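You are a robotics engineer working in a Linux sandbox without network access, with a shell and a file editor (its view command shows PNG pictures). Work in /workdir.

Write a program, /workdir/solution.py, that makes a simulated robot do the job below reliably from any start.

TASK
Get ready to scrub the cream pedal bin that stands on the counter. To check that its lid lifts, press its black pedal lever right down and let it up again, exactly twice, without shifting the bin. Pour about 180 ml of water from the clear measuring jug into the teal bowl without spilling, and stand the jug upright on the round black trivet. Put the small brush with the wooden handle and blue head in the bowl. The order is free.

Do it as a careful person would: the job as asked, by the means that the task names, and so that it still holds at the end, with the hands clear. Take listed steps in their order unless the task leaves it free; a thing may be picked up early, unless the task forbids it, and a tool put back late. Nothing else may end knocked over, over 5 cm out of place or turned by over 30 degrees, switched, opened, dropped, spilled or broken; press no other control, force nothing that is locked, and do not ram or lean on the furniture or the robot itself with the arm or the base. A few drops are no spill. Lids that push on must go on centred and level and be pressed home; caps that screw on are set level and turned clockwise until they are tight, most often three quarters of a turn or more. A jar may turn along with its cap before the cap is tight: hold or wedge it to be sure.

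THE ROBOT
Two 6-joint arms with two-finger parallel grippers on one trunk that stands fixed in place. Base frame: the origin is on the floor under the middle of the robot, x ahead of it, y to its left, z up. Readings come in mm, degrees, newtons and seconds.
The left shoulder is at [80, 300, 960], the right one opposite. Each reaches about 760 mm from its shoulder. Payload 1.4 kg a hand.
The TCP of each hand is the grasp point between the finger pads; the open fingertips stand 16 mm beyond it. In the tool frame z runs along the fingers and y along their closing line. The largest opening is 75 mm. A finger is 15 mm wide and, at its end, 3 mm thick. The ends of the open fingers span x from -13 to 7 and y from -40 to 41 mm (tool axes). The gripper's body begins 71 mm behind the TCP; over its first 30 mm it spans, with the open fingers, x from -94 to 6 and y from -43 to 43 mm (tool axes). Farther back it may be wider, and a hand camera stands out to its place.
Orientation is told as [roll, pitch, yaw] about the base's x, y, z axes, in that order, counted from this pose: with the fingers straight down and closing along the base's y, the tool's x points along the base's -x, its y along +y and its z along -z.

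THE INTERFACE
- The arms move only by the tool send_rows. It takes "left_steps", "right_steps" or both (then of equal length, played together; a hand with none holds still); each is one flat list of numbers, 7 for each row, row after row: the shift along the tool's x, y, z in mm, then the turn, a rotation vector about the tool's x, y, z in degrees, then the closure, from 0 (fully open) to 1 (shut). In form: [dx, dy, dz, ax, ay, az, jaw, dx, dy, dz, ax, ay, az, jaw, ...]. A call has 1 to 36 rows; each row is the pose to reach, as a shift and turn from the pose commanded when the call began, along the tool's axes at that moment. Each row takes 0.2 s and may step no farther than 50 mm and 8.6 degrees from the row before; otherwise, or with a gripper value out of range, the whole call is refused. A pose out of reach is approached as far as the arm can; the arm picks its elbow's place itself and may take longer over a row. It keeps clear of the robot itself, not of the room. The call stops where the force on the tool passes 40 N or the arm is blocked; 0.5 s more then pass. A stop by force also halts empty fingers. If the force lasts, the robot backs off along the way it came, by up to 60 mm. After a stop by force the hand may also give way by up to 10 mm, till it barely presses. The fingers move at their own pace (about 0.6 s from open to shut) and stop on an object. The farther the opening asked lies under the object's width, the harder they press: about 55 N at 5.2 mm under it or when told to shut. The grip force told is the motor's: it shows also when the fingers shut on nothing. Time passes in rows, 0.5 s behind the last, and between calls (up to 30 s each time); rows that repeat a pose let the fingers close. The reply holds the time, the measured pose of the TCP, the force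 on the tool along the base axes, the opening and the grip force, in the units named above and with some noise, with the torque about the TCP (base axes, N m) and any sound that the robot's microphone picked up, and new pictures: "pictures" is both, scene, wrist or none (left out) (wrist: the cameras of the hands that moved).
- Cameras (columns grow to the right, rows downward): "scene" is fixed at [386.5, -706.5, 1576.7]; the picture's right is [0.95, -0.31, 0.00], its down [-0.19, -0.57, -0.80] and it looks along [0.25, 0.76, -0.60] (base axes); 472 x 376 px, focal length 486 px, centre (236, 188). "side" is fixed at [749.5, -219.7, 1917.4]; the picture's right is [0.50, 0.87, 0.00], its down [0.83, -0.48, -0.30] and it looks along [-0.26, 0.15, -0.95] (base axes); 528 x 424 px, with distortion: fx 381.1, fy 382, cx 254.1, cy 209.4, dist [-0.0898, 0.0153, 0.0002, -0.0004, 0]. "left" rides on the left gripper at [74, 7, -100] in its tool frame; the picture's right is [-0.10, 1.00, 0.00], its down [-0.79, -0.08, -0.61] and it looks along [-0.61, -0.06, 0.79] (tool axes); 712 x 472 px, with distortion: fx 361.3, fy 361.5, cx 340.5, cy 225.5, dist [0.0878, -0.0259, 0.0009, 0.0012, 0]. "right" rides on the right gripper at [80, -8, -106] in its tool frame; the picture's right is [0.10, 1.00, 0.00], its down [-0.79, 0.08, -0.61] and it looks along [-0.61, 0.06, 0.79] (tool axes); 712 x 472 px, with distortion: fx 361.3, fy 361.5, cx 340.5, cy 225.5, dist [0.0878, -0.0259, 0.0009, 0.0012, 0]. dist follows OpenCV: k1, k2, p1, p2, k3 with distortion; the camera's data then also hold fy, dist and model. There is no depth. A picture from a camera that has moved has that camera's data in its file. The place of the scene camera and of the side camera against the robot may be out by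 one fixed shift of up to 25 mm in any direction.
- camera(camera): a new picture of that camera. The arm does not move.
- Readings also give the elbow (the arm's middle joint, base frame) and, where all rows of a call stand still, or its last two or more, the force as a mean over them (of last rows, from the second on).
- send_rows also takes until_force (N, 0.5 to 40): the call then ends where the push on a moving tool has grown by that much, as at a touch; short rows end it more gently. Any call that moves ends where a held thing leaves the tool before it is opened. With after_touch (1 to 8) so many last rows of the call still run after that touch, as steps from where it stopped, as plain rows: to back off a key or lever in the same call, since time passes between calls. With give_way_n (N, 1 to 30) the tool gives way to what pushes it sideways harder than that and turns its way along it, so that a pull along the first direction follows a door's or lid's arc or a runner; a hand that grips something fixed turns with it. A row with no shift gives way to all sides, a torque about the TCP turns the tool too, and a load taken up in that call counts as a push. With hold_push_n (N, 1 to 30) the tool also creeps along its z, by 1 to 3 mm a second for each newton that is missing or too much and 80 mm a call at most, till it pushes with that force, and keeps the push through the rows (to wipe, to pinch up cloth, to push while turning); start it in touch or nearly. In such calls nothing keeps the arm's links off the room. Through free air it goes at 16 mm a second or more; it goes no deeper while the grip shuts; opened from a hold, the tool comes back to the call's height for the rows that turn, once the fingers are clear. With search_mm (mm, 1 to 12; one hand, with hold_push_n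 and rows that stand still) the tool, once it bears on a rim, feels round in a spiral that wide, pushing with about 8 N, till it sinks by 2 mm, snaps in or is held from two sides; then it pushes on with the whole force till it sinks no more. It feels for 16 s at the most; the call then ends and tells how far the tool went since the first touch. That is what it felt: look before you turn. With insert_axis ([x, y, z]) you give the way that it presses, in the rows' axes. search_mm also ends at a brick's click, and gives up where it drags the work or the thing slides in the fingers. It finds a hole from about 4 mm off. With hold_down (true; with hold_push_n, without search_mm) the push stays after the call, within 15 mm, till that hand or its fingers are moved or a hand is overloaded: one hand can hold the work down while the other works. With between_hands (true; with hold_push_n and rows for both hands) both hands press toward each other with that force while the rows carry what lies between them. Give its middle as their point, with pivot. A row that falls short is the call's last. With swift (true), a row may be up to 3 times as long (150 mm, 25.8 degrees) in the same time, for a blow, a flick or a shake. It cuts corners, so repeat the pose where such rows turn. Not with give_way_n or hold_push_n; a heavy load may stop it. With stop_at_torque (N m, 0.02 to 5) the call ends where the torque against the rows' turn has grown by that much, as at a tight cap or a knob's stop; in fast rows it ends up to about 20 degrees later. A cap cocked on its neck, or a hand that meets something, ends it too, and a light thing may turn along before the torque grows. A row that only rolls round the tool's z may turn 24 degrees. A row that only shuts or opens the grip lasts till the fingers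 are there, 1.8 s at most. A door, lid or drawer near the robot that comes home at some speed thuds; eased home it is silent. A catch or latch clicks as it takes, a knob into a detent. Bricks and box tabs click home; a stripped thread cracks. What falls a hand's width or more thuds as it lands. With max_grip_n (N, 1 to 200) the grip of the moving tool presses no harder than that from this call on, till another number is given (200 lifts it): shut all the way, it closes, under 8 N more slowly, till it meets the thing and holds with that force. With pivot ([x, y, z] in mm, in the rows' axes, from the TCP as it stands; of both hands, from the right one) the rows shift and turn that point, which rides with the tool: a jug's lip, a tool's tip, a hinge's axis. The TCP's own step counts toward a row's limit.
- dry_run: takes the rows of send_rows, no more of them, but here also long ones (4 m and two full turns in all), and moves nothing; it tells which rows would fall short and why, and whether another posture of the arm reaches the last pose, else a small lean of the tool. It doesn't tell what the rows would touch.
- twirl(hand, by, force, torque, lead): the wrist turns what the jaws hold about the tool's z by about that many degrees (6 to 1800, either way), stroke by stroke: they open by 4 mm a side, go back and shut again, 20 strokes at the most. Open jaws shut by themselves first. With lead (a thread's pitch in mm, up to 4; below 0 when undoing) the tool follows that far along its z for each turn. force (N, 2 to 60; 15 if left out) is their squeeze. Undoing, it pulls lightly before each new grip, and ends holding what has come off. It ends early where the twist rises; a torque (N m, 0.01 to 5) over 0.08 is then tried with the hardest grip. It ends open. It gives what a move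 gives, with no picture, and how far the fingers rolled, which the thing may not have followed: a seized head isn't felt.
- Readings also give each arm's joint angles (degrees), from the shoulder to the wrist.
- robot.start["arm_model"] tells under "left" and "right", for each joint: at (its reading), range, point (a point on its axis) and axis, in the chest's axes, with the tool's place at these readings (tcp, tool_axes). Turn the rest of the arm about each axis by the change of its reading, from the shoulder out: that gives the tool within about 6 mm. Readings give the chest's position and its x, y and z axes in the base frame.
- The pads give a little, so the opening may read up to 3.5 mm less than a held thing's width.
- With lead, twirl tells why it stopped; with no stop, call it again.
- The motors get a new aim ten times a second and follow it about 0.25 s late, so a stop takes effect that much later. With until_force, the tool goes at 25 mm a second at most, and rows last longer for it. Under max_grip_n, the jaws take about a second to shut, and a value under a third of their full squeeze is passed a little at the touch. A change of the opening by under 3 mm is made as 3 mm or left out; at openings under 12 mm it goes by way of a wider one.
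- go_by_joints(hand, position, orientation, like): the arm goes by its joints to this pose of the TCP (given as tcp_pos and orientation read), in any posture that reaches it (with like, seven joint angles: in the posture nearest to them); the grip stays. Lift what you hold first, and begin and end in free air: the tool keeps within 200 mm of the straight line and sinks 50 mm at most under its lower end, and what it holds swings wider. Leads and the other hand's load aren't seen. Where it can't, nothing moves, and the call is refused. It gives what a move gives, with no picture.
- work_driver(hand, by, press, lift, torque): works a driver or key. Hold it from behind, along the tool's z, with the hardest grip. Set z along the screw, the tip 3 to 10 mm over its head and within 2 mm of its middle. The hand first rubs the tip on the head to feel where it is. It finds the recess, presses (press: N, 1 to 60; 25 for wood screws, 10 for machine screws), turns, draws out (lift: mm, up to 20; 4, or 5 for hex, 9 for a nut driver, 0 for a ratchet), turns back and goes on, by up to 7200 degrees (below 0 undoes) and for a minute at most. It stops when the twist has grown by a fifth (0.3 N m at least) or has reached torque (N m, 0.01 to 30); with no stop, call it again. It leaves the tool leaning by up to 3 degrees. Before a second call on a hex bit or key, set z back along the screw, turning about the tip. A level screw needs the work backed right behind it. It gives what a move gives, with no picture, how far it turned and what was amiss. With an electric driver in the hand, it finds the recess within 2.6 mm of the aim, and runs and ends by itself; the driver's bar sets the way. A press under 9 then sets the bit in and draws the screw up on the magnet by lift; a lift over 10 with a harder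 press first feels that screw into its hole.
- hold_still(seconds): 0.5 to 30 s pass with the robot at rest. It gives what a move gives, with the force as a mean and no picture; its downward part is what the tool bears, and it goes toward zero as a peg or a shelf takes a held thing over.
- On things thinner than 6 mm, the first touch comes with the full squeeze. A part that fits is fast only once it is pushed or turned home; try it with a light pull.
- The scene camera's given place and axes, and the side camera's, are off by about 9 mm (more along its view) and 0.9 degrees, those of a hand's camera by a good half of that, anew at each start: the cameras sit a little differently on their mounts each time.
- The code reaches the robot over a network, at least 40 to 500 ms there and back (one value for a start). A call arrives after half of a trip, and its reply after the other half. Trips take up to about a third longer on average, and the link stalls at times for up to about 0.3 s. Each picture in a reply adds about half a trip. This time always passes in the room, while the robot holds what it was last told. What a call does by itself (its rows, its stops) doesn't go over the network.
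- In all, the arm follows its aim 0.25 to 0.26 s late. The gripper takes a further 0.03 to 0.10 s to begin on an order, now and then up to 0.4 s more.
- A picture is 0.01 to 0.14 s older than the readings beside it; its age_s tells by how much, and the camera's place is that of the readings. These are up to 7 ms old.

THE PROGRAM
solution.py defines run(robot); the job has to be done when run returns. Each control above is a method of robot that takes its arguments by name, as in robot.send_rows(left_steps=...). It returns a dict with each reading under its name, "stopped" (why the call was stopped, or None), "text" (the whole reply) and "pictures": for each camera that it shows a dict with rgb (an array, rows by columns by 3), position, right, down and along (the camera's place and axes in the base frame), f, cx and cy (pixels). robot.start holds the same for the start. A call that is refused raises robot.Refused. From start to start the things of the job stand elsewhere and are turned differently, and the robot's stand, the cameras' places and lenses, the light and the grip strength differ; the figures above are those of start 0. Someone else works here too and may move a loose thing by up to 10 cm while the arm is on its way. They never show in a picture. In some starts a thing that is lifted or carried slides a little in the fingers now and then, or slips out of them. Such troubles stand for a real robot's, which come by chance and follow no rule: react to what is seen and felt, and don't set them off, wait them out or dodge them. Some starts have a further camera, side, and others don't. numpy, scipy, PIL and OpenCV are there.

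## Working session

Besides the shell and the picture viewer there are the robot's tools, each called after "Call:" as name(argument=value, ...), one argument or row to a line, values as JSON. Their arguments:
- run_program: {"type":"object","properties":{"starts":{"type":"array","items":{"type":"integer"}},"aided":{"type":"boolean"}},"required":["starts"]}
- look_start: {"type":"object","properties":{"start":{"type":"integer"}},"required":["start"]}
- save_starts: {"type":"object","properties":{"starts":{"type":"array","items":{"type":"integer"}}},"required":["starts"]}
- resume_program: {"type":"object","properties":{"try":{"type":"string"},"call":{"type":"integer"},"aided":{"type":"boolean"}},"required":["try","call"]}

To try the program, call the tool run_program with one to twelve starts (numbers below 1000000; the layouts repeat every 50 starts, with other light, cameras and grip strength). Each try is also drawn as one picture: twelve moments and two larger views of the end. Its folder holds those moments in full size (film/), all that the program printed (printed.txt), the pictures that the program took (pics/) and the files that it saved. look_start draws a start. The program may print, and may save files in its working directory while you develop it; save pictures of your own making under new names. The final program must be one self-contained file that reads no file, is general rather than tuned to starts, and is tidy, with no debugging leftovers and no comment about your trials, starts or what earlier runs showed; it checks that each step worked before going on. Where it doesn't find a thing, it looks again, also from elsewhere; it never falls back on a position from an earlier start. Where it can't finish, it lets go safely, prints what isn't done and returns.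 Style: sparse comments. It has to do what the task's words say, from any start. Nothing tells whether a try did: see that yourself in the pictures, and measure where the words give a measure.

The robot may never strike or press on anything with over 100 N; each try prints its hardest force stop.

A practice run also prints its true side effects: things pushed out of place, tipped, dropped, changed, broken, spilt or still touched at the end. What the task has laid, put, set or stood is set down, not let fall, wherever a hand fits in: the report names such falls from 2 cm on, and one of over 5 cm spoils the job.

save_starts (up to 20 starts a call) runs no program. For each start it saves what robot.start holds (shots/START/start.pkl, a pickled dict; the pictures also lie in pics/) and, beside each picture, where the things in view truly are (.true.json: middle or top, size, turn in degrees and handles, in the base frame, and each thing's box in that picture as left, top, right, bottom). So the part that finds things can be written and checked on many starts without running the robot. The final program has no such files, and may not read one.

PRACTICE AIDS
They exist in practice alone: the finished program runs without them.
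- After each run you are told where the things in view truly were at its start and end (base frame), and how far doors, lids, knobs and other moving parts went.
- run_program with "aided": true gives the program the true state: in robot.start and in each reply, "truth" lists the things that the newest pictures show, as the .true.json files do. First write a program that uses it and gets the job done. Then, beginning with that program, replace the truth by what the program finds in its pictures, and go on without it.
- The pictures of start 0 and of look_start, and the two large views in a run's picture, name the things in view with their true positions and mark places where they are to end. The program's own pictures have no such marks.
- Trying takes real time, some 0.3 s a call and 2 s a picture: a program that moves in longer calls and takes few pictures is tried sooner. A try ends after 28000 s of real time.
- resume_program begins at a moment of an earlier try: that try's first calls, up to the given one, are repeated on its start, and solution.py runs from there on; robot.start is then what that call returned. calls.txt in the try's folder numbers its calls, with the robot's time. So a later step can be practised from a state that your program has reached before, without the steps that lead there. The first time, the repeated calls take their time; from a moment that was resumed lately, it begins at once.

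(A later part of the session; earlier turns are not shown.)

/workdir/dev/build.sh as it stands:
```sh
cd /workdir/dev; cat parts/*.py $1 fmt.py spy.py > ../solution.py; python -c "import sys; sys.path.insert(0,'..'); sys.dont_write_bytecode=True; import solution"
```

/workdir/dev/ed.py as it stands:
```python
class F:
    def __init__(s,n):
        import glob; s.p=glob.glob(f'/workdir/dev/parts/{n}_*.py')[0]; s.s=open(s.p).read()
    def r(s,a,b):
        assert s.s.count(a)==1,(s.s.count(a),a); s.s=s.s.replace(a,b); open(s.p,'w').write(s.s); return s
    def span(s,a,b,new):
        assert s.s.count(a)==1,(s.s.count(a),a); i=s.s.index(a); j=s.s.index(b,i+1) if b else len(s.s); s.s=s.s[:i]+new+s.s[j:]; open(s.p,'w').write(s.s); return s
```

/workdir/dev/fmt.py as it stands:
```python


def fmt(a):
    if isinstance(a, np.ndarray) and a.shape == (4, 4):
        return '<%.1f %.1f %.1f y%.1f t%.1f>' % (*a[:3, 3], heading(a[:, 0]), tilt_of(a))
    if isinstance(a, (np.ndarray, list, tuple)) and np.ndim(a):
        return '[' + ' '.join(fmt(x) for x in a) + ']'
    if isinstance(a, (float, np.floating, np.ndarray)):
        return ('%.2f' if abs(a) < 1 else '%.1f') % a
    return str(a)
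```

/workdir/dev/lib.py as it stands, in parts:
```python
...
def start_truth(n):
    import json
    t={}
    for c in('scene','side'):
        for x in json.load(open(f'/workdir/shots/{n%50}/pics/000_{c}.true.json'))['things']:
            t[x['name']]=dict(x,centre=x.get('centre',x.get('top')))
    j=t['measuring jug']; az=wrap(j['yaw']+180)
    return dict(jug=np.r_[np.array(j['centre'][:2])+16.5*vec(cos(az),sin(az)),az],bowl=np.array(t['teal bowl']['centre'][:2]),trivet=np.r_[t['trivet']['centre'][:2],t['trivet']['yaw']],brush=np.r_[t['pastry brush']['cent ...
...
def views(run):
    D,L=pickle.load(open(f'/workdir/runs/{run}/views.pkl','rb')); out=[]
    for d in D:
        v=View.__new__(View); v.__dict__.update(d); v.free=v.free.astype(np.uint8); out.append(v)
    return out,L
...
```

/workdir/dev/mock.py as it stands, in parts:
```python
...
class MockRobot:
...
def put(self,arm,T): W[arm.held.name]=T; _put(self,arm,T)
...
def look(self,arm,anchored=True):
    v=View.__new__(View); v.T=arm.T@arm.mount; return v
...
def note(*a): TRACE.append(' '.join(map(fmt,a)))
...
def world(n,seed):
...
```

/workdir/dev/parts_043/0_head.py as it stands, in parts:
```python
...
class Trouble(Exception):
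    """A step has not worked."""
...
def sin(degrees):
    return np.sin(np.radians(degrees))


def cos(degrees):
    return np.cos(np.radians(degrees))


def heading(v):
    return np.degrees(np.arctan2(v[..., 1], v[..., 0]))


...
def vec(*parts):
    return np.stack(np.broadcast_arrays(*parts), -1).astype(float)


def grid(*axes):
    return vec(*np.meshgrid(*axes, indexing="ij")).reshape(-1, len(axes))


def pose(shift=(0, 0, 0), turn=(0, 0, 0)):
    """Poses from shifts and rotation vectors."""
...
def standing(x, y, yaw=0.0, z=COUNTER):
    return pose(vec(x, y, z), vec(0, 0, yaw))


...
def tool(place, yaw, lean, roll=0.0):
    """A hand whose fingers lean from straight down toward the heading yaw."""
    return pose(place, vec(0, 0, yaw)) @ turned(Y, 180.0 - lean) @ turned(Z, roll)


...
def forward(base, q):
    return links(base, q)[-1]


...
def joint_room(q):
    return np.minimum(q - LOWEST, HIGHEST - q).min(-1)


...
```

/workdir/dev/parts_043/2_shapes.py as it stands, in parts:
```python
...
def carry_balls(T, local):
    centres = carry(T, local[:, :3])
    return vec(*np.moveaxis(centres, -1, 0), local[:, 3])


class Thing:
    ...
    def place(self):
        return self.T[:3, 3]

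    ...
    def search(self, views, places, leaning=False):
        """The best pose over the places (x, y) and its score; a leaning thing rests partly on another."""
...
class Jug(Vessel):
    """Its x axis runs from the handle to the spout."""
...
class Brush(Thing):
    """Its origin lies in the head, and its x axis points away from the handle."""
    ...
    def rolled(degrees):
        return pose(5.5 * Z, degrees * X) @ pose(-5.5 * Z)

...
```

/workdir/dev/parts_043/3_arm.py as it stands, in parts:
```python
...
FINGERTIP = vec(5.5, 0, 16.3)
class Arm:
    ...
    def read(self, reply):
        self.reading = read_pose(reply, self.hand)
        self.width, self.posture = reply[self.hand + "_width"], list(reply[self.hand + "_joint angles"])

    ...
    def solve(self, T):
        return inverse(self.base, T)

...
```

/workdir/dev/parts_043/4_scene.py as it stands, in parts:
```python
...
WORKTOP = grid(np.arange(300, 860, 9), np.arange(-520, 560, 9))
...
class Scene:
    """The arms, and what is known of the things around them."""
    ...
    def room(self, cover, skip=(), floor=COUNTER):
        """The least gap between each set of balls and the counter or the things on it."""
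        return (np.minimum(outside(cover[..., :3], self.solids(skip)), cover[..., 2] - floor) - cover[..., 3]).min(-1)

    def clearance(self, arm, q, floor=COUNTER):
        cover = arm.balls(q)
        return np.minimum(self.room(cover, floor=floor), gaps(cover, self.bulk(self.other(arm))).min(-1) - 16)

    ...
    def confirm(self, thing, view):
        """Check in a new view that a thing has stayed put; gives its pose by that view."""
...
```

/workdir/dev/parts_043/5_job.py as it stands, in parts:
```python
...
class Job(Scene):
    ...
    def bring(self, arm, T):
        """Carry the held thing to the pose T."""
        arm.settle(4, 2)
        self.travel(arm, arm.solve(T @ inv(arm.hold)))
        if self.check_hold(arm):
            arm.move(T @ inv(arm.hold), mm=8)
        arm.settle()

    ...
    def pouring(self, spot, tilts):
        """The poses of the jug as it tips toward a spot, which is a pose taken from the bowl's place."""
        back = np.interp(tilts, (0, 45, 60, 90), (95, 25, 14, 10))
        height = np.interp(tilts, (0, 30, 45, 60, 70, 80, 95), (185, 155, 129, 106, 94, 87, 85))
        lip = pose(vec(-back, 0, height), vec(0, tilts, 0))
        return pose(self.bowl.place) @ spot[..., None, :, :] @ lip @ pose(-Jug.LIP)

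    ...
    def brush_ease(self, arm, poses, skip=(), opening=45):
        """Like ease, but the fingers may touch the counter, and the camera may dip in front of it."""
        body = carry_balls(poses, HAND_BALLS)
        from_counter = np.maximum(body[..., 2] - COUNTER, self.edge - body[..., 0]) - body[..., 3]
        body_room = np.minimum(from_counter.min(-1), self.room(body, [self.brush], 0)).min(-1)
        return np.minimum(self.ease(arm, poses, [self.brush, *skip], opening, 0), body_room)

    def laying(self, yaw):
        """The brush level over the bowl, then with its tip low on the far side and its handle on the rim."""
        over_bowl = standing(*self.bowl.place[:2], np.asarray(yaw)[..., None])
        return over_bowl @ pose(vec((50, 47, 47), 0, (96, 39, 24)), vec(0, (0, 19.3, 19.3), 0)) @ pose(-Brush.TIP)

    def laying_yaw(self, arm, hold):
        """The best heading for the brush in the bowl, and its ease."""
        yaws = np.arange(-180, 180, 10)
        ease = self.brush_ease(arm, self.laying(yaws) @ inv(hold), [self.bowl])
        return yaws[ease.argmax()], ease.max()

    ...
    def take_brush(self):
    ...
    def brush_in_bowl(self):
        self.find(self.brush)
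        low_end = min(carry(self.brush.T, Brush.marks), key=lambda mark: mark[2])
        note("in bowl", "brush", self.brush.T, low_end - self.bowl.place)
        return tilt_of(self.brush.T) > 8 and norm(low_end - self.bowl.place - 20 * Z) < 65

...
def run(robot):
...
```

```bash
cd /workdir/dev; cat > t80.py <<'E'
import re,glob,os,numpy as np
W=[]
for d in sorted(glob.glob('/workdir/runs/0[234]*')):
    if not os.path.exists(d+'/notes.txt') or d.split('/')[-1]<'028': continue
    N=open(d+'/notes.txt').read(); L=N.splitlines()
    j=re.findall(r'water jug (\S+) \S+ (\S+)',N); b=re.findall(r'water bowl (\S+)',N); p=re.findall(r'tilt jug <.*?> <.*?> (\S+) (\S+)',N)
    if len(j)>1 and b and p: W.append((float(j[0][0]),float(j[1][0]),float(j[1][1]),float(b[0]),float(p[-1][0]),float(p[-1][1])))
    tb=re.findall(r'take_brush (\w)\w+ (.*)',N)
    H=[(re.sub(r'^\S+ hold brush <.*?> ','',l).split('TRUE')[0],'SLID' in L[i+1]) for i,l in enumerate(L) if 'hold brush' in l]
    if any(h[1] for h in H): print(d[-12:],[(a,*t.split()[-3:-1]) for a,t in tb],*[h[0] for h in H if h[1]])
W=np.array(W); np.set_printoptions(precision=0,suppress=True,linewidth=200)
ok=(W[:,2]>.24)&(abs(W[:,4]-180)<25)
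print(len(W),ok.sum()); W=W[ok]
for n,v in (('jugdiff',W[:,0]-W[:,1]),('bowl',W[:,3]),('model',W[:,4])): print(n,np.percentile(v,[0,5,25,50,75,95,100]))
W=W[W[:,0].argsort()]
print(np.c_[W[:,0],W[:,0]-W[:,1],W[:,3],W[:,4]].T)
E
python t80.py
```

```text
033_start105 [('l', '[-135.0', '0.00'), ('l', '[-135.0', '0.00')] 0.32 0 [11.8 0.24 0.70] [1.5 -1.9 2.5] 
039_start103 [('l', '-135.0', '55.0'), ('r', '-135.0', '60.0'), ('r', '-135.0', '60.0'), ('l', '-135.0', '55.0'), ('l', '-150.0', '50.0')] 0.24 0 [-8.5 0.55 1.8] [0.65 -3.4 2.1] 
041_start250 [('r', '-135.0', '55.0')] 0.28 0 [-8.7 -0.49 0.00] [-1.6 -1.8 -2.8] 
/048_start30 [('r', '-135.0', '60.0'), ('r', '-135.0', '60.0')] 0.23 0.17 [11.3 -0.80 -3.2] [-1.2 -4.4 -1.9] 
74 71
jugdiff [-241.   -4.  173.  178.  181.  189.  559.]
bowl [162. 169. 176. 181. 184. 191. 197.]
model [174. 177. 178. 180. 182. 185. 185.]
[[  59.   59.   59.   59.  230.  230.  232.  233.  233.  233.  235.  236.  238.  239.  239.  239.  241.  241.  242.  242.  243.  243.  244.  246.  248.  248.  248.  252.  252.  254.  255.  257.
   258.  258.  262.  262.  262.  262.  264.  266.  268.  270.  278.  278.  278.  278.  279.  280.  280.  281.  281.  282.  283.  284.  284.  284.  284.  285.  288.  290.  290.  292.  293.  294.
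   295.  297.  299.  301.  303.  303.  796.]
 [-241. -193. -188. -174.  171.  171.  174.  174.  172.  174.  176.  177.  179.  180.  176.  180.  178.  179.  180.  173.  179.  172.  168.  182.  177.  179.  182.  180.  181.  180.  176.  187.
   174.  166.  172.  185.  179.  189.  170.  182.  180.  186.  176.  170.  179.  172.  182.  174.  173.  177.  185.  178.  178.  180.  172.  168.  172.  193.  179.  188.  184.  190.  177.  183.
   181.  186.  184.  188.  175.  175.  559.]
 [ 182.  176.  171.  178.  186.  175.  178.  188.  180.  183.  187.  183.  184.  181.  177.  188.  175.  181.  182.  176.  180.  171.  167.  183.  171.  177.  186.  183.  181.  182.  182.  182.
   177.  162.  177.  184.  182.  191.  171.  188.  183.  184.  175.  176.  186.  169.  182.  176.  171.  175.  187.  184.  182.  187.  182.  170.  176.  197.  180.  191.  192.  193.  178.  189.
   191.  181.  178.  195.  176.  167.  174.]
 [ 182.  182.  178.  181.  180.  177.  176.  180.  181.  178.  180.  181.  180.  181.  179.  184.  182.  182.  181.  179.  181.  178.  178.  182.  180.  183.  184.  184.  180.  180.  181.  180.
   179.  174.  177.  182.  182.  179.  179.  179.  183.  185.  182.  180.  178.  185.  184.  181.  180.  180.  180.  183.  180.  185.  177.  176.  180.  184.  178.  181.  179.  185.  178.  181.
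   178.  178.  178.  178.  178.  183.  178.]]
```

```bash
cd /workdir/dev; python - <<'E'
from ed import F
f=F(4)
f.r('''def outside(centres, solids):''','''def spots_near(T, radius):
    """The spots of the worktop around the one that lies nearest to the pose T."""
    nearest = WORKTOP[norm(WORKTOP - T[:2, 3], axis=1).argmin()]
    return WORKTOP[norm(WORKTOP - nearest, axis=1) < radius]


def outside(centres, solids):''')
f.r('''            near = norm(WORKTOP - around[:2, 3], axis=1) < (150 if attempt < 2 and thing.T is not None else 2000)
            T, score = thing.search(views[-4:], WORKTOP[near])
''','''            spots = spots_near(around, 150) if attempt < 2 and thing.T is not None else WORKTOP
            T, score = thing.search(views[-4:], spots)
''')
f.r('WORKTOP[norm(WORKTOP - around[:2, 3], axis=1) < 70]','spots_near(around, 70)')
f.r('WORKTOP[norm(WORKTOP - thing.place[:2], axis=1) < 130]','spots_near(thing.T, 130)')
f.r('''            return in_range and (self.clearance(arm, way) > wanted).all()
''','''            return in_range and over_counter(way) and (self.clearance(arm, way) > wanted).all()
''')
f.r('''        def clear(way):
''','''        def over_counter(way):
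            if arm.held is not self.jug:
                return True
            first, last, *ahead = (forward(arm.base, np.r_[ends, way]) @ arm.hold)[:, 0, 3]
            return min(ahead) > min(first - 3, last - 3, self.edge + 70)

        def clear(way):
''')
f=F(5)
f.span('    def laying(self, yaw):','    def take_brush(self):','''    def laying(self, arm, hold):
        """The best poses for laying the brush, and their ease; it dips less into a far bowl.

        It lies level over the bowl, then with its tip low on the far side and its handle on the rim.
        """
        yaw, dip = grid(np.arange(-180, 180, 10), (19.3, 14, 9)).T
        dips = dip[:, None] * vec(0, 1, 1)
        tips = pose(vec((50, 47, 47), 0, vec(96, 82.6, 67.6) - 124.4 * sin(dips) / cos(dips)), vec(0, dips, 0))
        poses = standing(*self.bowl.place[:2], yaw[:, None]) @ tips @ pose(-Brush.TIP)
        ease = self.brush_ease(arm, poses @ inv(hold), [self.bowl])
        ease = np.where(dip < dip.max(), np.minimum(ease, dip - 7 + 0.1 * ease), ease)
        return poses[ease.argmax()], ease.max()

    def brush_grasp(self):
        """The arm, the stations and the opening for a grasp; in a tight spot the hand opens less and leans aside."""
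        roll = heading(self.brush.T[2, [2, 1]])
        for opening, asides, least in ((45, 0, 0), (30, (0, -12, 12), -4)):
            options = []
            for along, yaw, lean, aside in grid((-162, -150, -135, -115, -90, -65), (0, 180), range(0, 61, 5), asides):
                grasp = tool((along, 0, -2), yaw, lean) @ pose(-FINGERTIP)
                way = pose(grid(0, 0, (35, 15, 0))) @ grasp @ pose(grid(0, 0, (-45, -15, 0)))
                stations = Brush.rolled(aside - roll) @ way
                for arm in self.arms:
                    ease = self.brush_ease(arm, self.brush.T @ stations, opening=opening)
                    if ease >= least:
                        ease = min(ease, self.laying(arm, inv(grasp))[1])
                    if ease >= least:
                        merit = min(ease, 22) - 0.15 * lean - 0.006 * (along + 128) ** 2 - 0.5 * abs(aside)
                        options.append((merit, arm, stations, opening))
            if options:
                return max(options, key=lambda option: option[0])[1:]
        raise Trouble("the brush is out of reach")

''')
f.span('''        yaw, ease = self.laying_yaw(arm, arm.hold)''','''        if not self.brush_in_bowl():''','''        poses, ease = self.laying(arm, arm.hold)
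        note("lay", poses[-1], ease)
        if ease < -4:
            self.put_back(arm)
            raise Trouble("the bowl is out of reach")
        self.bring(arm, poses[0])
        expected, bowl.T = bowl.place, self.confirm(bowl, self.look(arm))
        self.put(arm, pose((bowl.place - expected) * vec(1, 1, 0)) @ poses[-1])
''')
f.r('''        note("lift", merit.max())
''','''        note("lift", merit.max())
        self.brush.T = pose(-95 * Z) @ arm.goal @ arm.hold
''')
f.r('''                self.bring(arm, pose(30 * Z) @ arm.held.T)
                self.put(arm, arm.held.T)
''','''                self.put_back(arm)
''')
f.r('''    def try_pedal(self):''','''    def put_back(self, arm):
        self.bring(arm, pose(30 * Z) @ arm.held.T)
        self.put(arm, arm.held.T)

    def try_pedal(self):''')
f.r('missing > short + 6','missing > short + 4')
f.r('except (Trouble, self.robot.Refused) as trouble','except (Trouble, self.robot.Refused, ValueError, cv2.error) as trouble')
f=F(2)
f.r('slides = grid(np.arange(-8, 13, 4), 0, (-6, -3, 0), 0, np.arange(-6, 28, 1.5), 0)','slides = grid(0, 0, (-6, -3, 0), 0, np.arange(-3, 28, 1.5), 0)')
E
grep -h "take_brush" ../runs/04[14]*/notes.txt | awk '{print $3,$4,$5,$6,$7}' | sort | tr '\n' ';'; echo; time python mock.py "[0,5]" "[68480,68530,68580,63480,63580,73480]" v2 | cut -c1-330
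```

```text
left -7.4 -135.0 50.0 True;left -7.5 -135.0 50.0 True;left -7.7 -135.0 50.0 True;left -7.9 -135.0 50.0 True;left -9.4 -135.0 50.0 True;left 15.1 -150.0 45.0 True;left 22.5 -135.0 45.0 True;left 35.8 -135.0 45.0 True;left 36.3 -135.0 45.0 True;left 36.3 -135.0 45.0 True;left 39.1 -135.0 45.0 True;left 45 20.7 -162.0 55.0;left 45 28.1 -135.0 45.0;left 45 42.8 -135.0 55.0;left 45 48.0 -135.0 55.0;left 45 51.8 -135.0 40.0;left 45 59.3 -135.0 45.0;left 47.5 -135.0 55.0 True;right 28.6 -135.0 45.0 True;right 43.1 -135.0 55.0 True;right 45 17.1 -150.0 45.0;right 45 20.7 -162.0 45.0;right 45 35.0 -135.0 45.0;right 45 50.9 -135.0 40.0;
0 68480  ['lay <700.2 -12.6 948.0 y20.0 t19.3> 29.0', 'take_brush right 45 40.4 -150.0 60.0 0.00', 'take_jug right 78.0 -1.0 5.1'] {'21.4', '50.0'} 3s 691 shown 0.49 route 1 [] []
5 68480  ['lay <700.2 -12.6 948.0 y20.0 t19.3> 29.0', 'take_brush right 45 40.4 -150.0 60.0 0.00', 'take_jug right 68.0 1.0 7.8', 'take_jug right 78.0 1.0 5.1'] {'15.3', '49.4'} 3s 764 shown -0.4 route 64 [] []
0 68530  ['lay <700.2 22.6 948.0 y-20.0 t19.3> 19.9', 'take_brush left 45 40.4 -135.0 60.0 0.00', 'take_jug right 78.0 -1.0 5.1'] {'21.4', '50.0'} 2s 699 shown 0.37 route 6 [] []
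5 68530  ['lay <700.2 22.6 948.0 y-20.0 t19.3> 19.9', 'take_brush left 45 40.4 -135.0 60.0 0.00', 'take_jug right 78.0 1.0 5.1'] {'24.3', '48.5'} 3s 787 shown -0.44 route 21 [] []
0 68580  ['lay <700.2 72.6 948.0 y-20.0 t19.3> 44.0', 'take_brush left 45 40.4 -135.0 60.0 0.00', 'take_jug right 78.0 -1.0 5.1'] {'50.0', '12.6'} 3s 710 shown 0.36 route 9 [] []
5 68580  ['lay <700.2 72.6 948.0 y-20.0 t19.3> 44.0', 'take_brush left 45 40.1 -135.0 60.0 0.00', 'take_jug right 78.0 1.0 5.1'] {'49.4', '22.5'} 4s 737 shown -0.55 route 64 [] []
0 63480  ['lay <648.6 -9.2 948.0 y30.0 t19.3> 38.0', 'take_brush right 45 42.8 -135.0 55.0 0.00', 'take_jug right 68.0 -1.0 17.7', 'take_jug right 78.0 -1.0 5.1'] {'21.4', '50.0'} 3s 777 shown 0.57 route 7 [] []
5 63480  ['lay <650.2 -12.6 948.0 y20.0 t19.3> 36.7', 'take_brush right 45 37.2 -135.0 55.0 0.00', 'take_jug right 68.0 1.0 17.7', 'take_jug right 78.0 1.0 5.1'] {'34.2', '49.7'} 4s 819 shown -0.12 route 47 [] []
0 63580  ['lay <650.2 72.6 948.0 y-20.0 t19.3> 35.0', 'take_brush left 45 42.4 -135.0 50.0 0.00', 'take_jug right 68.0 -1.0 13.9', 'take_jug right 78.0 -1.0 5.1'] {'21.4', '50.0'} 3s 779 shown 0.43 route 1 [] []
5 63580  ['lay <650.2 72.6 948.0 y-20.0 t19.3> 35.0', 'take_brush left 45 35.5 -135.0 50.0 0.00', 'take_jug right 68.0 1.0 17.7', 'take_jug right 78.0 1.0 5.1'] {'49.7', '13.2'} 4s 845 shown -0.59 route 69 [] []
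0 73480  ['lay <749.1 -13.0 967.1 y20.0 t9.0> 5.9', 'take_brush right 45 40.4 -135.0 60.0 0.00'] set() 5s 682 shown 0.88 route 0 ['TROUBLE no arm can both take the jug and pour with it'] []
5 73480  ['lay <749.1 -13.0 967.1 y20.0 t9.0> 5.9', 'take_brush right 45 40.4 -135.0 60.0 0.00'] set() 5s 701 shown 0.88 route 0 ['TROUBLE no arm can both take the jug and pour with it'] []
real	0m42.590s
user	0m42.383s
sys	0m0.312s
```

Call:
save_starts(
  starts=[30,31,32,33,34,35],
)

```text
shots/30: start.pkl, pics/000_scene.true.json, pics/000_right.true.json, pics/000_left.true.json, pics/000_side.true.json
shots/31: start.pkl, pics/000_scene.true.json, pics/000_right.true.json, pics/000_left.true.json, pics/000_side.true.json
shots/32: start.pkl, pics/000_scene.true.json, pics/000_right.true.json, pics/000_left.true.json, pics/000_side.true.json
shots/33: start.pkl, pics/000_scene.true.json, pics/000_right.true.json, pics/000_left.true.json, pics/000_side.true.json
shots/34: start.pkl, pics/000_scene.true.json, pics/000_right.true.json, pics/000_left.true.json, pics/000_side.true.json
shots/35: start.pkl, pics/000_scene.true.json, pics/000_right.true.json, pics/000_left.true.json, pics/000_side.true.json
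```

```bash
cd /workdir/dev; python - <<'E'
from ed import F
f=F(4)
f.r('''        def over_counter(way):
            if arm.held is not self.jug:
''','''        def over_counter(way):
            """The jug keeps away from the edge, unless that leaves no way."""
            if arm.held is not self.jug or step > 300:
''')
E
cat > t81.py <<'E'
import sys
A=sys.argv; sys.argv=['x']; __name__='m'
exec(open('/workdir/dev/mock.py').read())
for n in range(36):
    try: t=start_truth(n)
    except KeyError: print(n,'?'); continue
    b=t['bowl']; print(n,b.astype(int),'jug',(t['jug']-[*b,0]).astype(int),'triv',(t['trivet'][:2]-b).astype(int),'brush',(t['brush']-[*b,0]).astype(int))
_route=Scene.route
def route(s,arm,goal):
    w=_route(s,arm,goal)
    if arm.held is s.jug and w is not None:
        P=(forward(arm.base,w)@arm.hold)[:,:3,3]; _print('   rows',len(w),'min x-edge',round(P[:,0].min()-s.edge-25),'top',round(P[:,2].max()-915),'room',joint_room(w).min().round(),TRACE[-1])
    return w
Scene.route=route
for n in (5,8,33):
    world(n,0); _print=print; print(n); run(MockRobot(n))
E
python t81.py
```

```text
0 [630 -20] jug [ 114 -187   84] triv [ -70 -220] brush [-80 -78   0]
1 [630  30] jug [ 100 -178   90] triv [ -79 -258] brush [-80 -78   0]
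2 [530  30] jug [ 100 -178   90] triv [ -89 -290] brush [-80 -78   0]
3 [630  30] jug [ 110 -202   95] triv [ -83 -305] brush [ -71 -118   -3]
4 [580 -20] jug [ 114 -203   91] triv [ -94 -227] brush [-80 -78   0]
5 [630  30] jug [ 107 -313  -83] triv [ -70 -220] brush [-80 -78   0]
6 [630  30] jug [ 100 -178   90] triv [ -83 -229] brush [-80 -78   0]
7 [530  30] jug [ 100 -178   90] triv [ -78 -244] brush [-80 -78   0]
8 [530  30] jug [  86 -215  -91] triv [ -91 -244] brush [-80 -78   0]
9 [530  30] jug [ 100 -178   90] triv [ -82 -229] brush [-80 -78   0]
10 [530  30] jug [ 100 -178   90] triv [ -79 -308] brush [-80 -78   0]
11 [580  80] jug [ 119 -195   90] triv [ -46 -250] brush [-80 -78   0]
12 [580  80] jug [ 100 -178   90] triv [ -87 -288] brush [-80 -78   0]
13 [630 -20] jug [ 100 -178   90] triv [ -89 -248] brush [-80 -78   0]
14 [530  30] jug [ 100 -178   90] triv [ -73 -241] brush [-80 -78   0]
15 [630  30] jug [ 100 -178   90] triv [ -85 -223] brush [-80 -78   0]
16 [530 -20] jug [ 100 -178   90] triv [ -87 -269] brush [-80 -78   0]
17 [630  30] jug [  99 -220   85] triv [ -96 -204] brush [-80 -78   0]
18 [530  30] jug [ 100 -178   90] triv [ -82 -271] brush [-80 -78   0]
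19 [530  30] jug [ 100 -178   90] triv [ -81 -279] brush [-80 -78   0]
20 [580  30] jug [ 100 -178   90] triv [ -72 -249] brush [-80 -78   0]
21 [630  30] jug [ 100 -178   90] triv [ -89 -216] brush [-80 -78   0]
22 [530  30] jug [ 116 -194   85] triv [ -86 -278] brush [-80 -78   0]
23 [530  30] jug [ 100 -178   90] triv [ -92 -306] brush [-80 -78   0]
24 [580 -20] jug [ 100 -178   90] triv [ -80 -286] brush [-128   -2  -83]
25 [530  30] jug [ 100 -178   90] triv [ -85 -248] brush [-80 -78   0]
26 [630 130] jug [ 100 -178   90] triv [ -86 -297] brush [-80 -78   0]
27 [480 -20] jug [ 100 -178   90] triv [ -83 -220] brush [-80 -78   0]
28 [530  30] jug [ 100 -178   90] triv [ -79 -236] brush [-80 -78   0]
29 [630  30] jug [ 122 -195   90] triv [ -58 -313] brush [-80 -78   0]
30 [680 -20] jug [ 100 -178   90] triv [ -81 -223] brush [-80 -78   0]
31 [630  30] jug [ 101 -284   93] triv [ -90 -320] brush [-80 -78   0]
32 [530  30] jug [ 100 -178   90] triv [ -73 -246] brush [-80 -78   0]
33 [580  80] jug [ 115 -227  -93] triv [ -69 -341] brush [-80 -78   0]
34 [580 -20] jug [ 100 -178   90] triv [ -79 -200] brush [-80 -78   0]
35 [580 -20] jug [ 100 -209   97] triv [ -81 -266] brush [-80 -78   0]
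5
   rows 52 min x-edge 37 top 200 room 12.0 route right 46 [35.7 34.2] 5
   rows 36 min x-edge 38 top 132 room 33.0 route right 53 [34.2 34.0] 5
The bowl holds about 180 ml.
8
   rows 46 min x-edge 20 top 187 room 36.0 route right 42 [34.3 37.0] 4
   rows 38 min x-edge 18 top 120 room 34.0 route right 64 [37.0 34.0] 5
The bowl holds about 180 ml.
33
   rows 46 min x-edge 20 top 179 room 8.0 route right 6 [35.7 37.0] 4
   rows 49 min x-edge 24 top 190 room 17.0 route right 65 [37.0 34.0] 5
The bowl holds about 180 ml.
```

```bash
cd /workdir/dev; cat > t82.py <<'E'
import sys
A=sys.argv; sys.argv=['x']; __name__='m'
exec(open('/workdir/dev/mock.py').read())
_ps=Job.pouring_spot
def ps(self,arm,hold):
    if arm.held:
        yaw=np.arange(-70,20,10) if hold[1,3]*0==0 and W['flip'] else np.arange(50,140,10)
        spots = pose(turn=vec(0, 0, yaw)); poses = self.pouring(spots, np.arange(0, 91, 15))
        jug_room = self.room(carry_balls(poses, Jug.skin), [self.jug, self.bowl, self.trivet, self.brush], 0)
        print(np.c_[yaw,self.ease(arm, poses @ inv(hold), [self.jug, self.bowl], 10, 0), jug_room.min(-1)].T.round())
    return _ps(self,arm,hold)
Job.pouring_spot=ps
for n in (5,8,33,2,26):
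    world(n,0); W['flip']=n in(5,8,33); print(n); run(MockRobot(n))
E
python t82.py
```

```text
5
[[ -70.  -60.  -50.  -40.  -30.  -20.  -10.    0.   10.]
 [ -36.  -36.    6.   34.   16.  -36.  -36. -212. -203.]
 [ -31.   -5.    6.   34.   44.   47.   51.   58.   65.]]
The bowl holds about 180 ml.
8
[[ -70.  -60.  -50.  -40.  -30.  -20.  -10.    0.   10.]
 [ -36.   -5.    6.   34.   39.   26.    3. -234. -209.]
 [ -31.   -5.    6.   34.   44.   47.   51.   58.   65.]]
The bowl holds about 180 ml.
33
[[ -70.  -60.  -50.  -40.  -30.  -20.  -10.    0.   10.]
 [ -36.  -36.    6.   34.   39.   26.  -36.  -40. -207.]
 [ -31.   -5.    6.   34.   44.   47.   51.   58.   65.]]
The bowl holds about 180 ml.
2
[[  50.   60.   70.   80.   90.  100.  110.  120.  130.]
 [-213. -223. -289.    3.   25.   33.   37.   42.   43.]
 [ 106.  115.  117.  111.  101.   90.   80.   70.   62.]]
The bowl holds about 180 ml.
26
[[  50.   60.   70.   80.   90.  100.  110.  120.  130.]
 [-208. -219. -316.  -36.  -36.  -36.  -36.  -36.  -36.]
 [ 106.  115.  117.  111.  101.   90.   80.   70.   62.]]
The bowl holds about 180 ml.
```

```bash
cd /workdir/dev; python - <<'E'
from ed import F
f=F(5)
f.r('''        best = (np.minimum(ease, 10 + 0.2 * ease) - 0.4 * short).argmax()
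''','''        overhang = np.maximum(0, self.edge + Jug.FOOTING - poses[:, 0, 0, 3])
        best = (np.minimum(ease, 10 + 0.2 * ease) - 0.4 * short - 0.1 * overhang).argmax()
''')
F(4).r('self.edge + 70)','self.edge + Jug.FOOTING)')
F(2).r('''    LIP = vec(72, 0, 145)
''','''    LIP = vec(72, 0, 145)
    FOOTING = 70.0  # this far from the counter's edge, its whole base is over the counter
''')
E
python t81.py | tail -12; time python mock.py "range(36)" "[0]"; cat e15.py e16.py e14.py
```

```text
5
   rows 52 min x-edge 37 top 200 room 12.0 route right 46 [35.7 34.2] 5
   rows 36 min x-edge 38 top 132 room 33.0 route right 53 [34.2 34.0] 5
The bowl holds about 180 ml.
8
   rows 49 min x-edge 37 top 157 room 34.0 route right 24 [34.3 34.2] 6
   rows 40 min x-edge 35 top 132 room 33.0 route right 51 [34.2 34.0] 5
The bowl holds about 180 ml.
33
   rows 44 min x-edge 37 top 167 room 13.0 route right 28 [35.7 34.2] 4
   rows 47 min x-edge 41 top 124 room 23.0 route right 168 [34.2 34.0] 5
The bowl holds about 180 ml.
30 0  ['lay <700.2 -12.6 948.0 y20.0 t19.3> 29.0', 'take_brush right 45 40.4 -150.0 60.0 0.00', 'take_jug right 68.0 -1.0 1.8', 'take_jug right 78.0 -1.0 5.1'] set() 5s 1248 shown 0.37 route 0 ['TROUBLE the right arm cannot reach far enough'] []
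# ---- experiment: open the fingers briefly mid-carry, to exercise the recovery
LEFT={'putting':2}
def travel(self,arm,goal):
    self.make_way(arm, goal)
    way = self.route(arm, goal)
    if way is None and self.park(self.other(arm)): way = self.route(arm, goal)
    if way is None: raise Trouble(f"the {arm.hand} arm finds no clear way")
    if arm.held and LEFT.get(TAG[0],0)>0 and len(way)>3:
        n=LEFT[TAG[0]]; LEFT[TAG[0]]-=1; r=np.random.default_rng(int(abs(self.arms[0].offset[5])*1e4)+len(LOG)).random()
        f=r if arm.held is self.jug else {2:.05,1:.35}[n]+.3*r; k=max(1,min(int(f*len(way)),len(way)-2))
        arm.play(way[:k]); note('INJECT TROUBLE',arm.held.name,f)
        arm.opening=arm.width+9; arm.send(arm.sent,arm.sent); arm.opening=0; arm.send(*[arm.sent]*4); note('AFTER TROUBLE',arm.held.name,arm.width); arm.stay(); way=way[k:]
    arm.play(way)
Scene.travel=travel
Job.try_pedal=lambda self: None
_grid=grid
def grid(*a):
    g=_grid(*a)
    if len(a)==2 and type(a[0]) is tuple and a[0]==(0,17): return np.roll(g,-CH[0],0)
    return g
CH=[0]
_jg=Job.jug_grasp
def jug_grasp(self):
    x,y=self.jug.place[:2]; CH[0]=CH[0] or min([(745,-208,1),(730,-148,2),(630,-148,3),(695,-224,2),(737,-283,1),(617,-185,2),(680,-98,3),(580,-198,1)],key=lambda c:np.hypot(c[0]-x,c[1]-y))[2]
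    return _jg(self)
Job.jug_grasp=jug_grasp
# ---- experiment: only the brush, with the tight-spot grasp forced
_be=Job.brush_ease
def brush_ease(self,arm,poses,skip=(),opening=None):
    e=_be(self,arm,poses,skip,opening or 45)
    if opening and (opening==45 or abs(poses[-1][2,1])<.1): return -50
    return e
Job.brush_ease=brush_ease
def run(robot):
    job=Job(robot)
    job.attempt(job.survey,'any'); job.attempt(job.lay_brush,'putting'); job.attempt(job.finish,'clearing')
# ---- experiment: open the fingers briefly mid-carry, to exercise the recovery
LEFT={'pouring':1,'standing':2,'putting':3}
def travel(self,arm,goal):
    self.make_way(arm, goal)
    way = self.route(arm, goal)
    if way is None and self.park(self.other(arm)): way = self.route(arm, goal)
    if way is None: raise Trouble(f"the {arm.hand} arm finds no clear way")
    if arm.held and LEFT.get(TAG[0],0)>0 and len(way)>3:
        n=LEFT[TAG[0]]; LEFT[TAG[0]]-=1; r=np.random.default_rng(int(abs(self.arms[0].offset[5])*1e4)+len(LOG)).random()
        f=r if arm.held is self.jug else {3:.1,2:.3,1:.45}[n]+.3*r; k=max(1,min(int(f*len(way)),len(way)-2))
        arm.play(way[:k]); note('INJECT TROUBLE',arm.held.name,f)
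        arm.opening=arm.width+9; arm.send(arm.sent,arm.sent); arm.opening=0; arm.send(*[arm.sent]*4); note('AFTER TROUBLE',arm.held.name,arm.width); arm.stay(); way=way[k:]
    arm.play(way)
Scene.travel=travel
Job.try_pedal=lambda self: None
real	1m41.208s
user	1m40.592s
sys	0m0.728s
```

```bash
cd /workdir/dev; python - <<'E'
from ed import F
f=F(5)
f.r('grid((68, 78), (1, -1))','grid((68, 73, 78), (1, -1))')
f.r('''                    options.append((min(ease, 14 + 0.05 * ease) - 0.4 * lean, arm, stations))
                    note("take_jug", arm.hand, lean, side, ease)
''','''                    reach_to_spare = joint_room(arm.solve(pose((6, 0, 6)) @ self.jug.T @ stations[-1])) > 0
                    options.append((min(ease, 14 + 0.05 * ease) - 0.4 * lean + 20 * reach_to_spare, arm, stations))
                    note("take_jug", arm.hand, lean, side, ease, options[-1][0])
''')
E
python mock.py "[0,29,30,31,26]" "[0]" v2 | cut -c1-330; python mock.py "[1,5]" "[68480,68530,68580,68630,68430]" v2 | cut -c1-330
```

```text
0 0  ['lay <648.6 -9.2 948.0 y30.0 t19.3> 38.0', 'take_brush right 45 42.8 -135.0 55.0 0.00', 'take_jug right 68.0 -1.0 17.7 7.7', 'take_jug right 73.0 -1.0 11.2 2.0', 'take_jug right 78.0 -1.0 5.1 -6.1'] {'21.4', '50.0'} 3s 777 shown 0.57 route 7 [] []
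29 0  ['lay <648.6 19.2 948.0 y-30.0 t19.3> 42.5', 'take_brush left 45 47.0 -135.0 55.0 0.00', 'take_jug right 68.0 -1.0 17.7 7.7', 'take_jug right 73.0 -1.0 11.2 2.0', 'take_jug right 78.0 -1.0 5.1 -6.1'] {'50.0', '36.8'} 3s 755 shown 0.49 route 7 [] []
30 0  ['lay <700.2 -12.6 948.0 y20.0 t19.3> 29.0', 'take_brush right 45 40.4 -150.0 60.0 0.00', 'take_jug right 68.0 -1.0 1.8 -25.4', 'take_jug right 73.0 -1.0 11.2 2.0', 'take_jug right 78.0 -1.0 5.1 -6.1'] {'21.0', '50.0'} 2s 773 shown 0.44 route 7 [] []
31 0  ['lay <648.6 19.2 948.0 y-30.0 t19.3> 42.5', 'take_brush left 45 47.0 -135.0 55.0 0.00', 'take_jug right 68.0 -1.0 17.7 7.7', 'take_jug right 73.0 -1.0 11.2 2.0', 'take_jug right 78.0 -1.0 5.1 -6.1'] {'50.0', '36.8'} 3s 759 shown 0.49 route 0 [] []
26 0  ['lay <650.2 122.6 948.0 y-20.0 t19.3> 45.0', 'take_brush left 45 53.2 -135.0 50.0 0.00', 'take_jug right 68.0 -1.0 6.3 -0.91', 'take_jug right 73.0 -1.0 11.2 2.0', 'take_jug right 78.0 -1.0 5.1 -6.1'] {'23.6', '50.0'} 3s 801 shown 0.46 route 13 [] []
1 68480  ['lay <700.2 -12.6 948.0 y20.0 t19.3> 29.0', 'take_brush right 45 40.4 -150.0 60.0 0.00', 'take_jug right 68.0 -1.0 1.8 -25.4', 'take_jug right 73.0 -1.0 11.2 2.0', 'take_jug right 78.0 -1.0 5.1 -6.1'] {'21.7', '50.0'} 3s 771 shown 0.37 route 3 [] []
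5 68480  ['lay <700.2 -12.6 948.0 y20.0 t19.3> 29.0', 'take_brush right 45 40.4 -150.0 60.0 0.00', 'take_jug right 68.0 1.0 7.8 -19.4', 'take_jug right 73.0 1.0 11.2 2.0', 'take_jug right 78.0 1.0 5.1 -6.1'] {'12.4', '48.5'} 3s 788 shown -0.12 route 46 [] []
1 68530  ['lay <700.2 22.6 948.0 y-20.0 t19.3> 19.9', 'take_brush left 45 40.4 -135.0 60.0 0.00', 'take_jug right 73.0 -1.0 11.2 2.0', 'take_jug right 78.0 -1.0 5.1 -6.1'] {'50.0', '23.3'} 3s 699 shown 0.37 route 14 [] []
5 68530  ['lay <700.2 22.6 948.0 y-20.0 t19.3> 19.9', 'take_brush left 45 40.1 -135.0 60.0 0.00', 'take_jug right 73.0 1.0 11.2 2.0', 'take_jug right 78.0 1.0 5.1 -6.1'] {'49.4', '15.5'} 3s 765 shown -0.76 route 64 [] []
1 68580  ['lay <700.2 72.6 948.0 y-20.0 t19.3> 44.0', 'take_brush left 45 40.4 -135.0 60.0 0.00', 'take_jug right 73.0 -1.0 11.2 -18.0', 'take_jug right 78.0 -1.0 5.1 -6.1'] {'50.0', '12.6'} 3s 709 shown 0.37 route 3 [] []
5 68580  ['lay <700.2 72.6 948.0 y-20.0 t19.3> 44.0', 'take_brush left 45 40.1 -135.0 60.0 0.00', 'take_jug right 73.0 1.0 2.7 -26.5', 'take_jug right 78.0 1.0 5.1 -6.1'] {'49.4', '22.5'} 3s 737 shown -0.55 route 64 [] []
1 68630  ['lay <700.2 122.6 948.0 y-20.0 t19.3> 28.0', 'take_brush left 45 47.0 -135.0 55.0 0.00'] set() 7s 650 shown 0.43 route 0 ['TROUBLE no arm can both take the jug and pour with it'] []
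5 68630  ['lay <700.2 122.6 948.0 y-20.0 t19.3> 28.0', 'take_brush left 45 42.8 -135.0 55.0 0.00'] set() 7s 771 shown 0.43 route 0 ['TROUBLE no arm can both take the jug and pour with it'] []
1 68430  ['lay <700.2 -62.6 948.0 y20.0 t19.3> 40.3', 'take_brush right 45 40.4 -135.0 60.0 0.00', 'take_jug right 73.0 -1.0 11.2 2.0', 'take_jug right 78.0 -1.0 5.1 -6.1'] {'21.7', '50.0'} 2s 754 shown 0.44 route 18 [] []
5 68430  ['lay <700.2 -62.6 948.0 y20.0 t19.3> 40.3', 'take_brush right 45 40.4 -135.0 60.0 0.00', 'take_jug right 68.0 1.0 11.9 -15.3', 'take_jug right 73.0 1.0 11.2 2.0', 'take_jug right 78.0 1.0 5.1 -6.1'] {'48.5', '30.3'} 3s 795 shown -0.12 route 46 [] []
```

```bash
cd /workdir/dev; cat > e17.py <<'E'


# ---- experiment: force the shallow dip
_grid=grid
FORCE=[False]
def grid(*a):
    if FORCE[0] and len(a)==2 and type(a[1]) is tuple and a[1]==(19.3,14,9): return _grid(a[0],(9,))
    return _grid(*a)
_lb=Job.lay_brush
def lay_brush(self):
    FORCE[0]=self.bowl.place[0]<650; return _lb(self)
Job.lay_brush=lay_brush
E
sh build.sh e17.py
```

```text
(no output)
```

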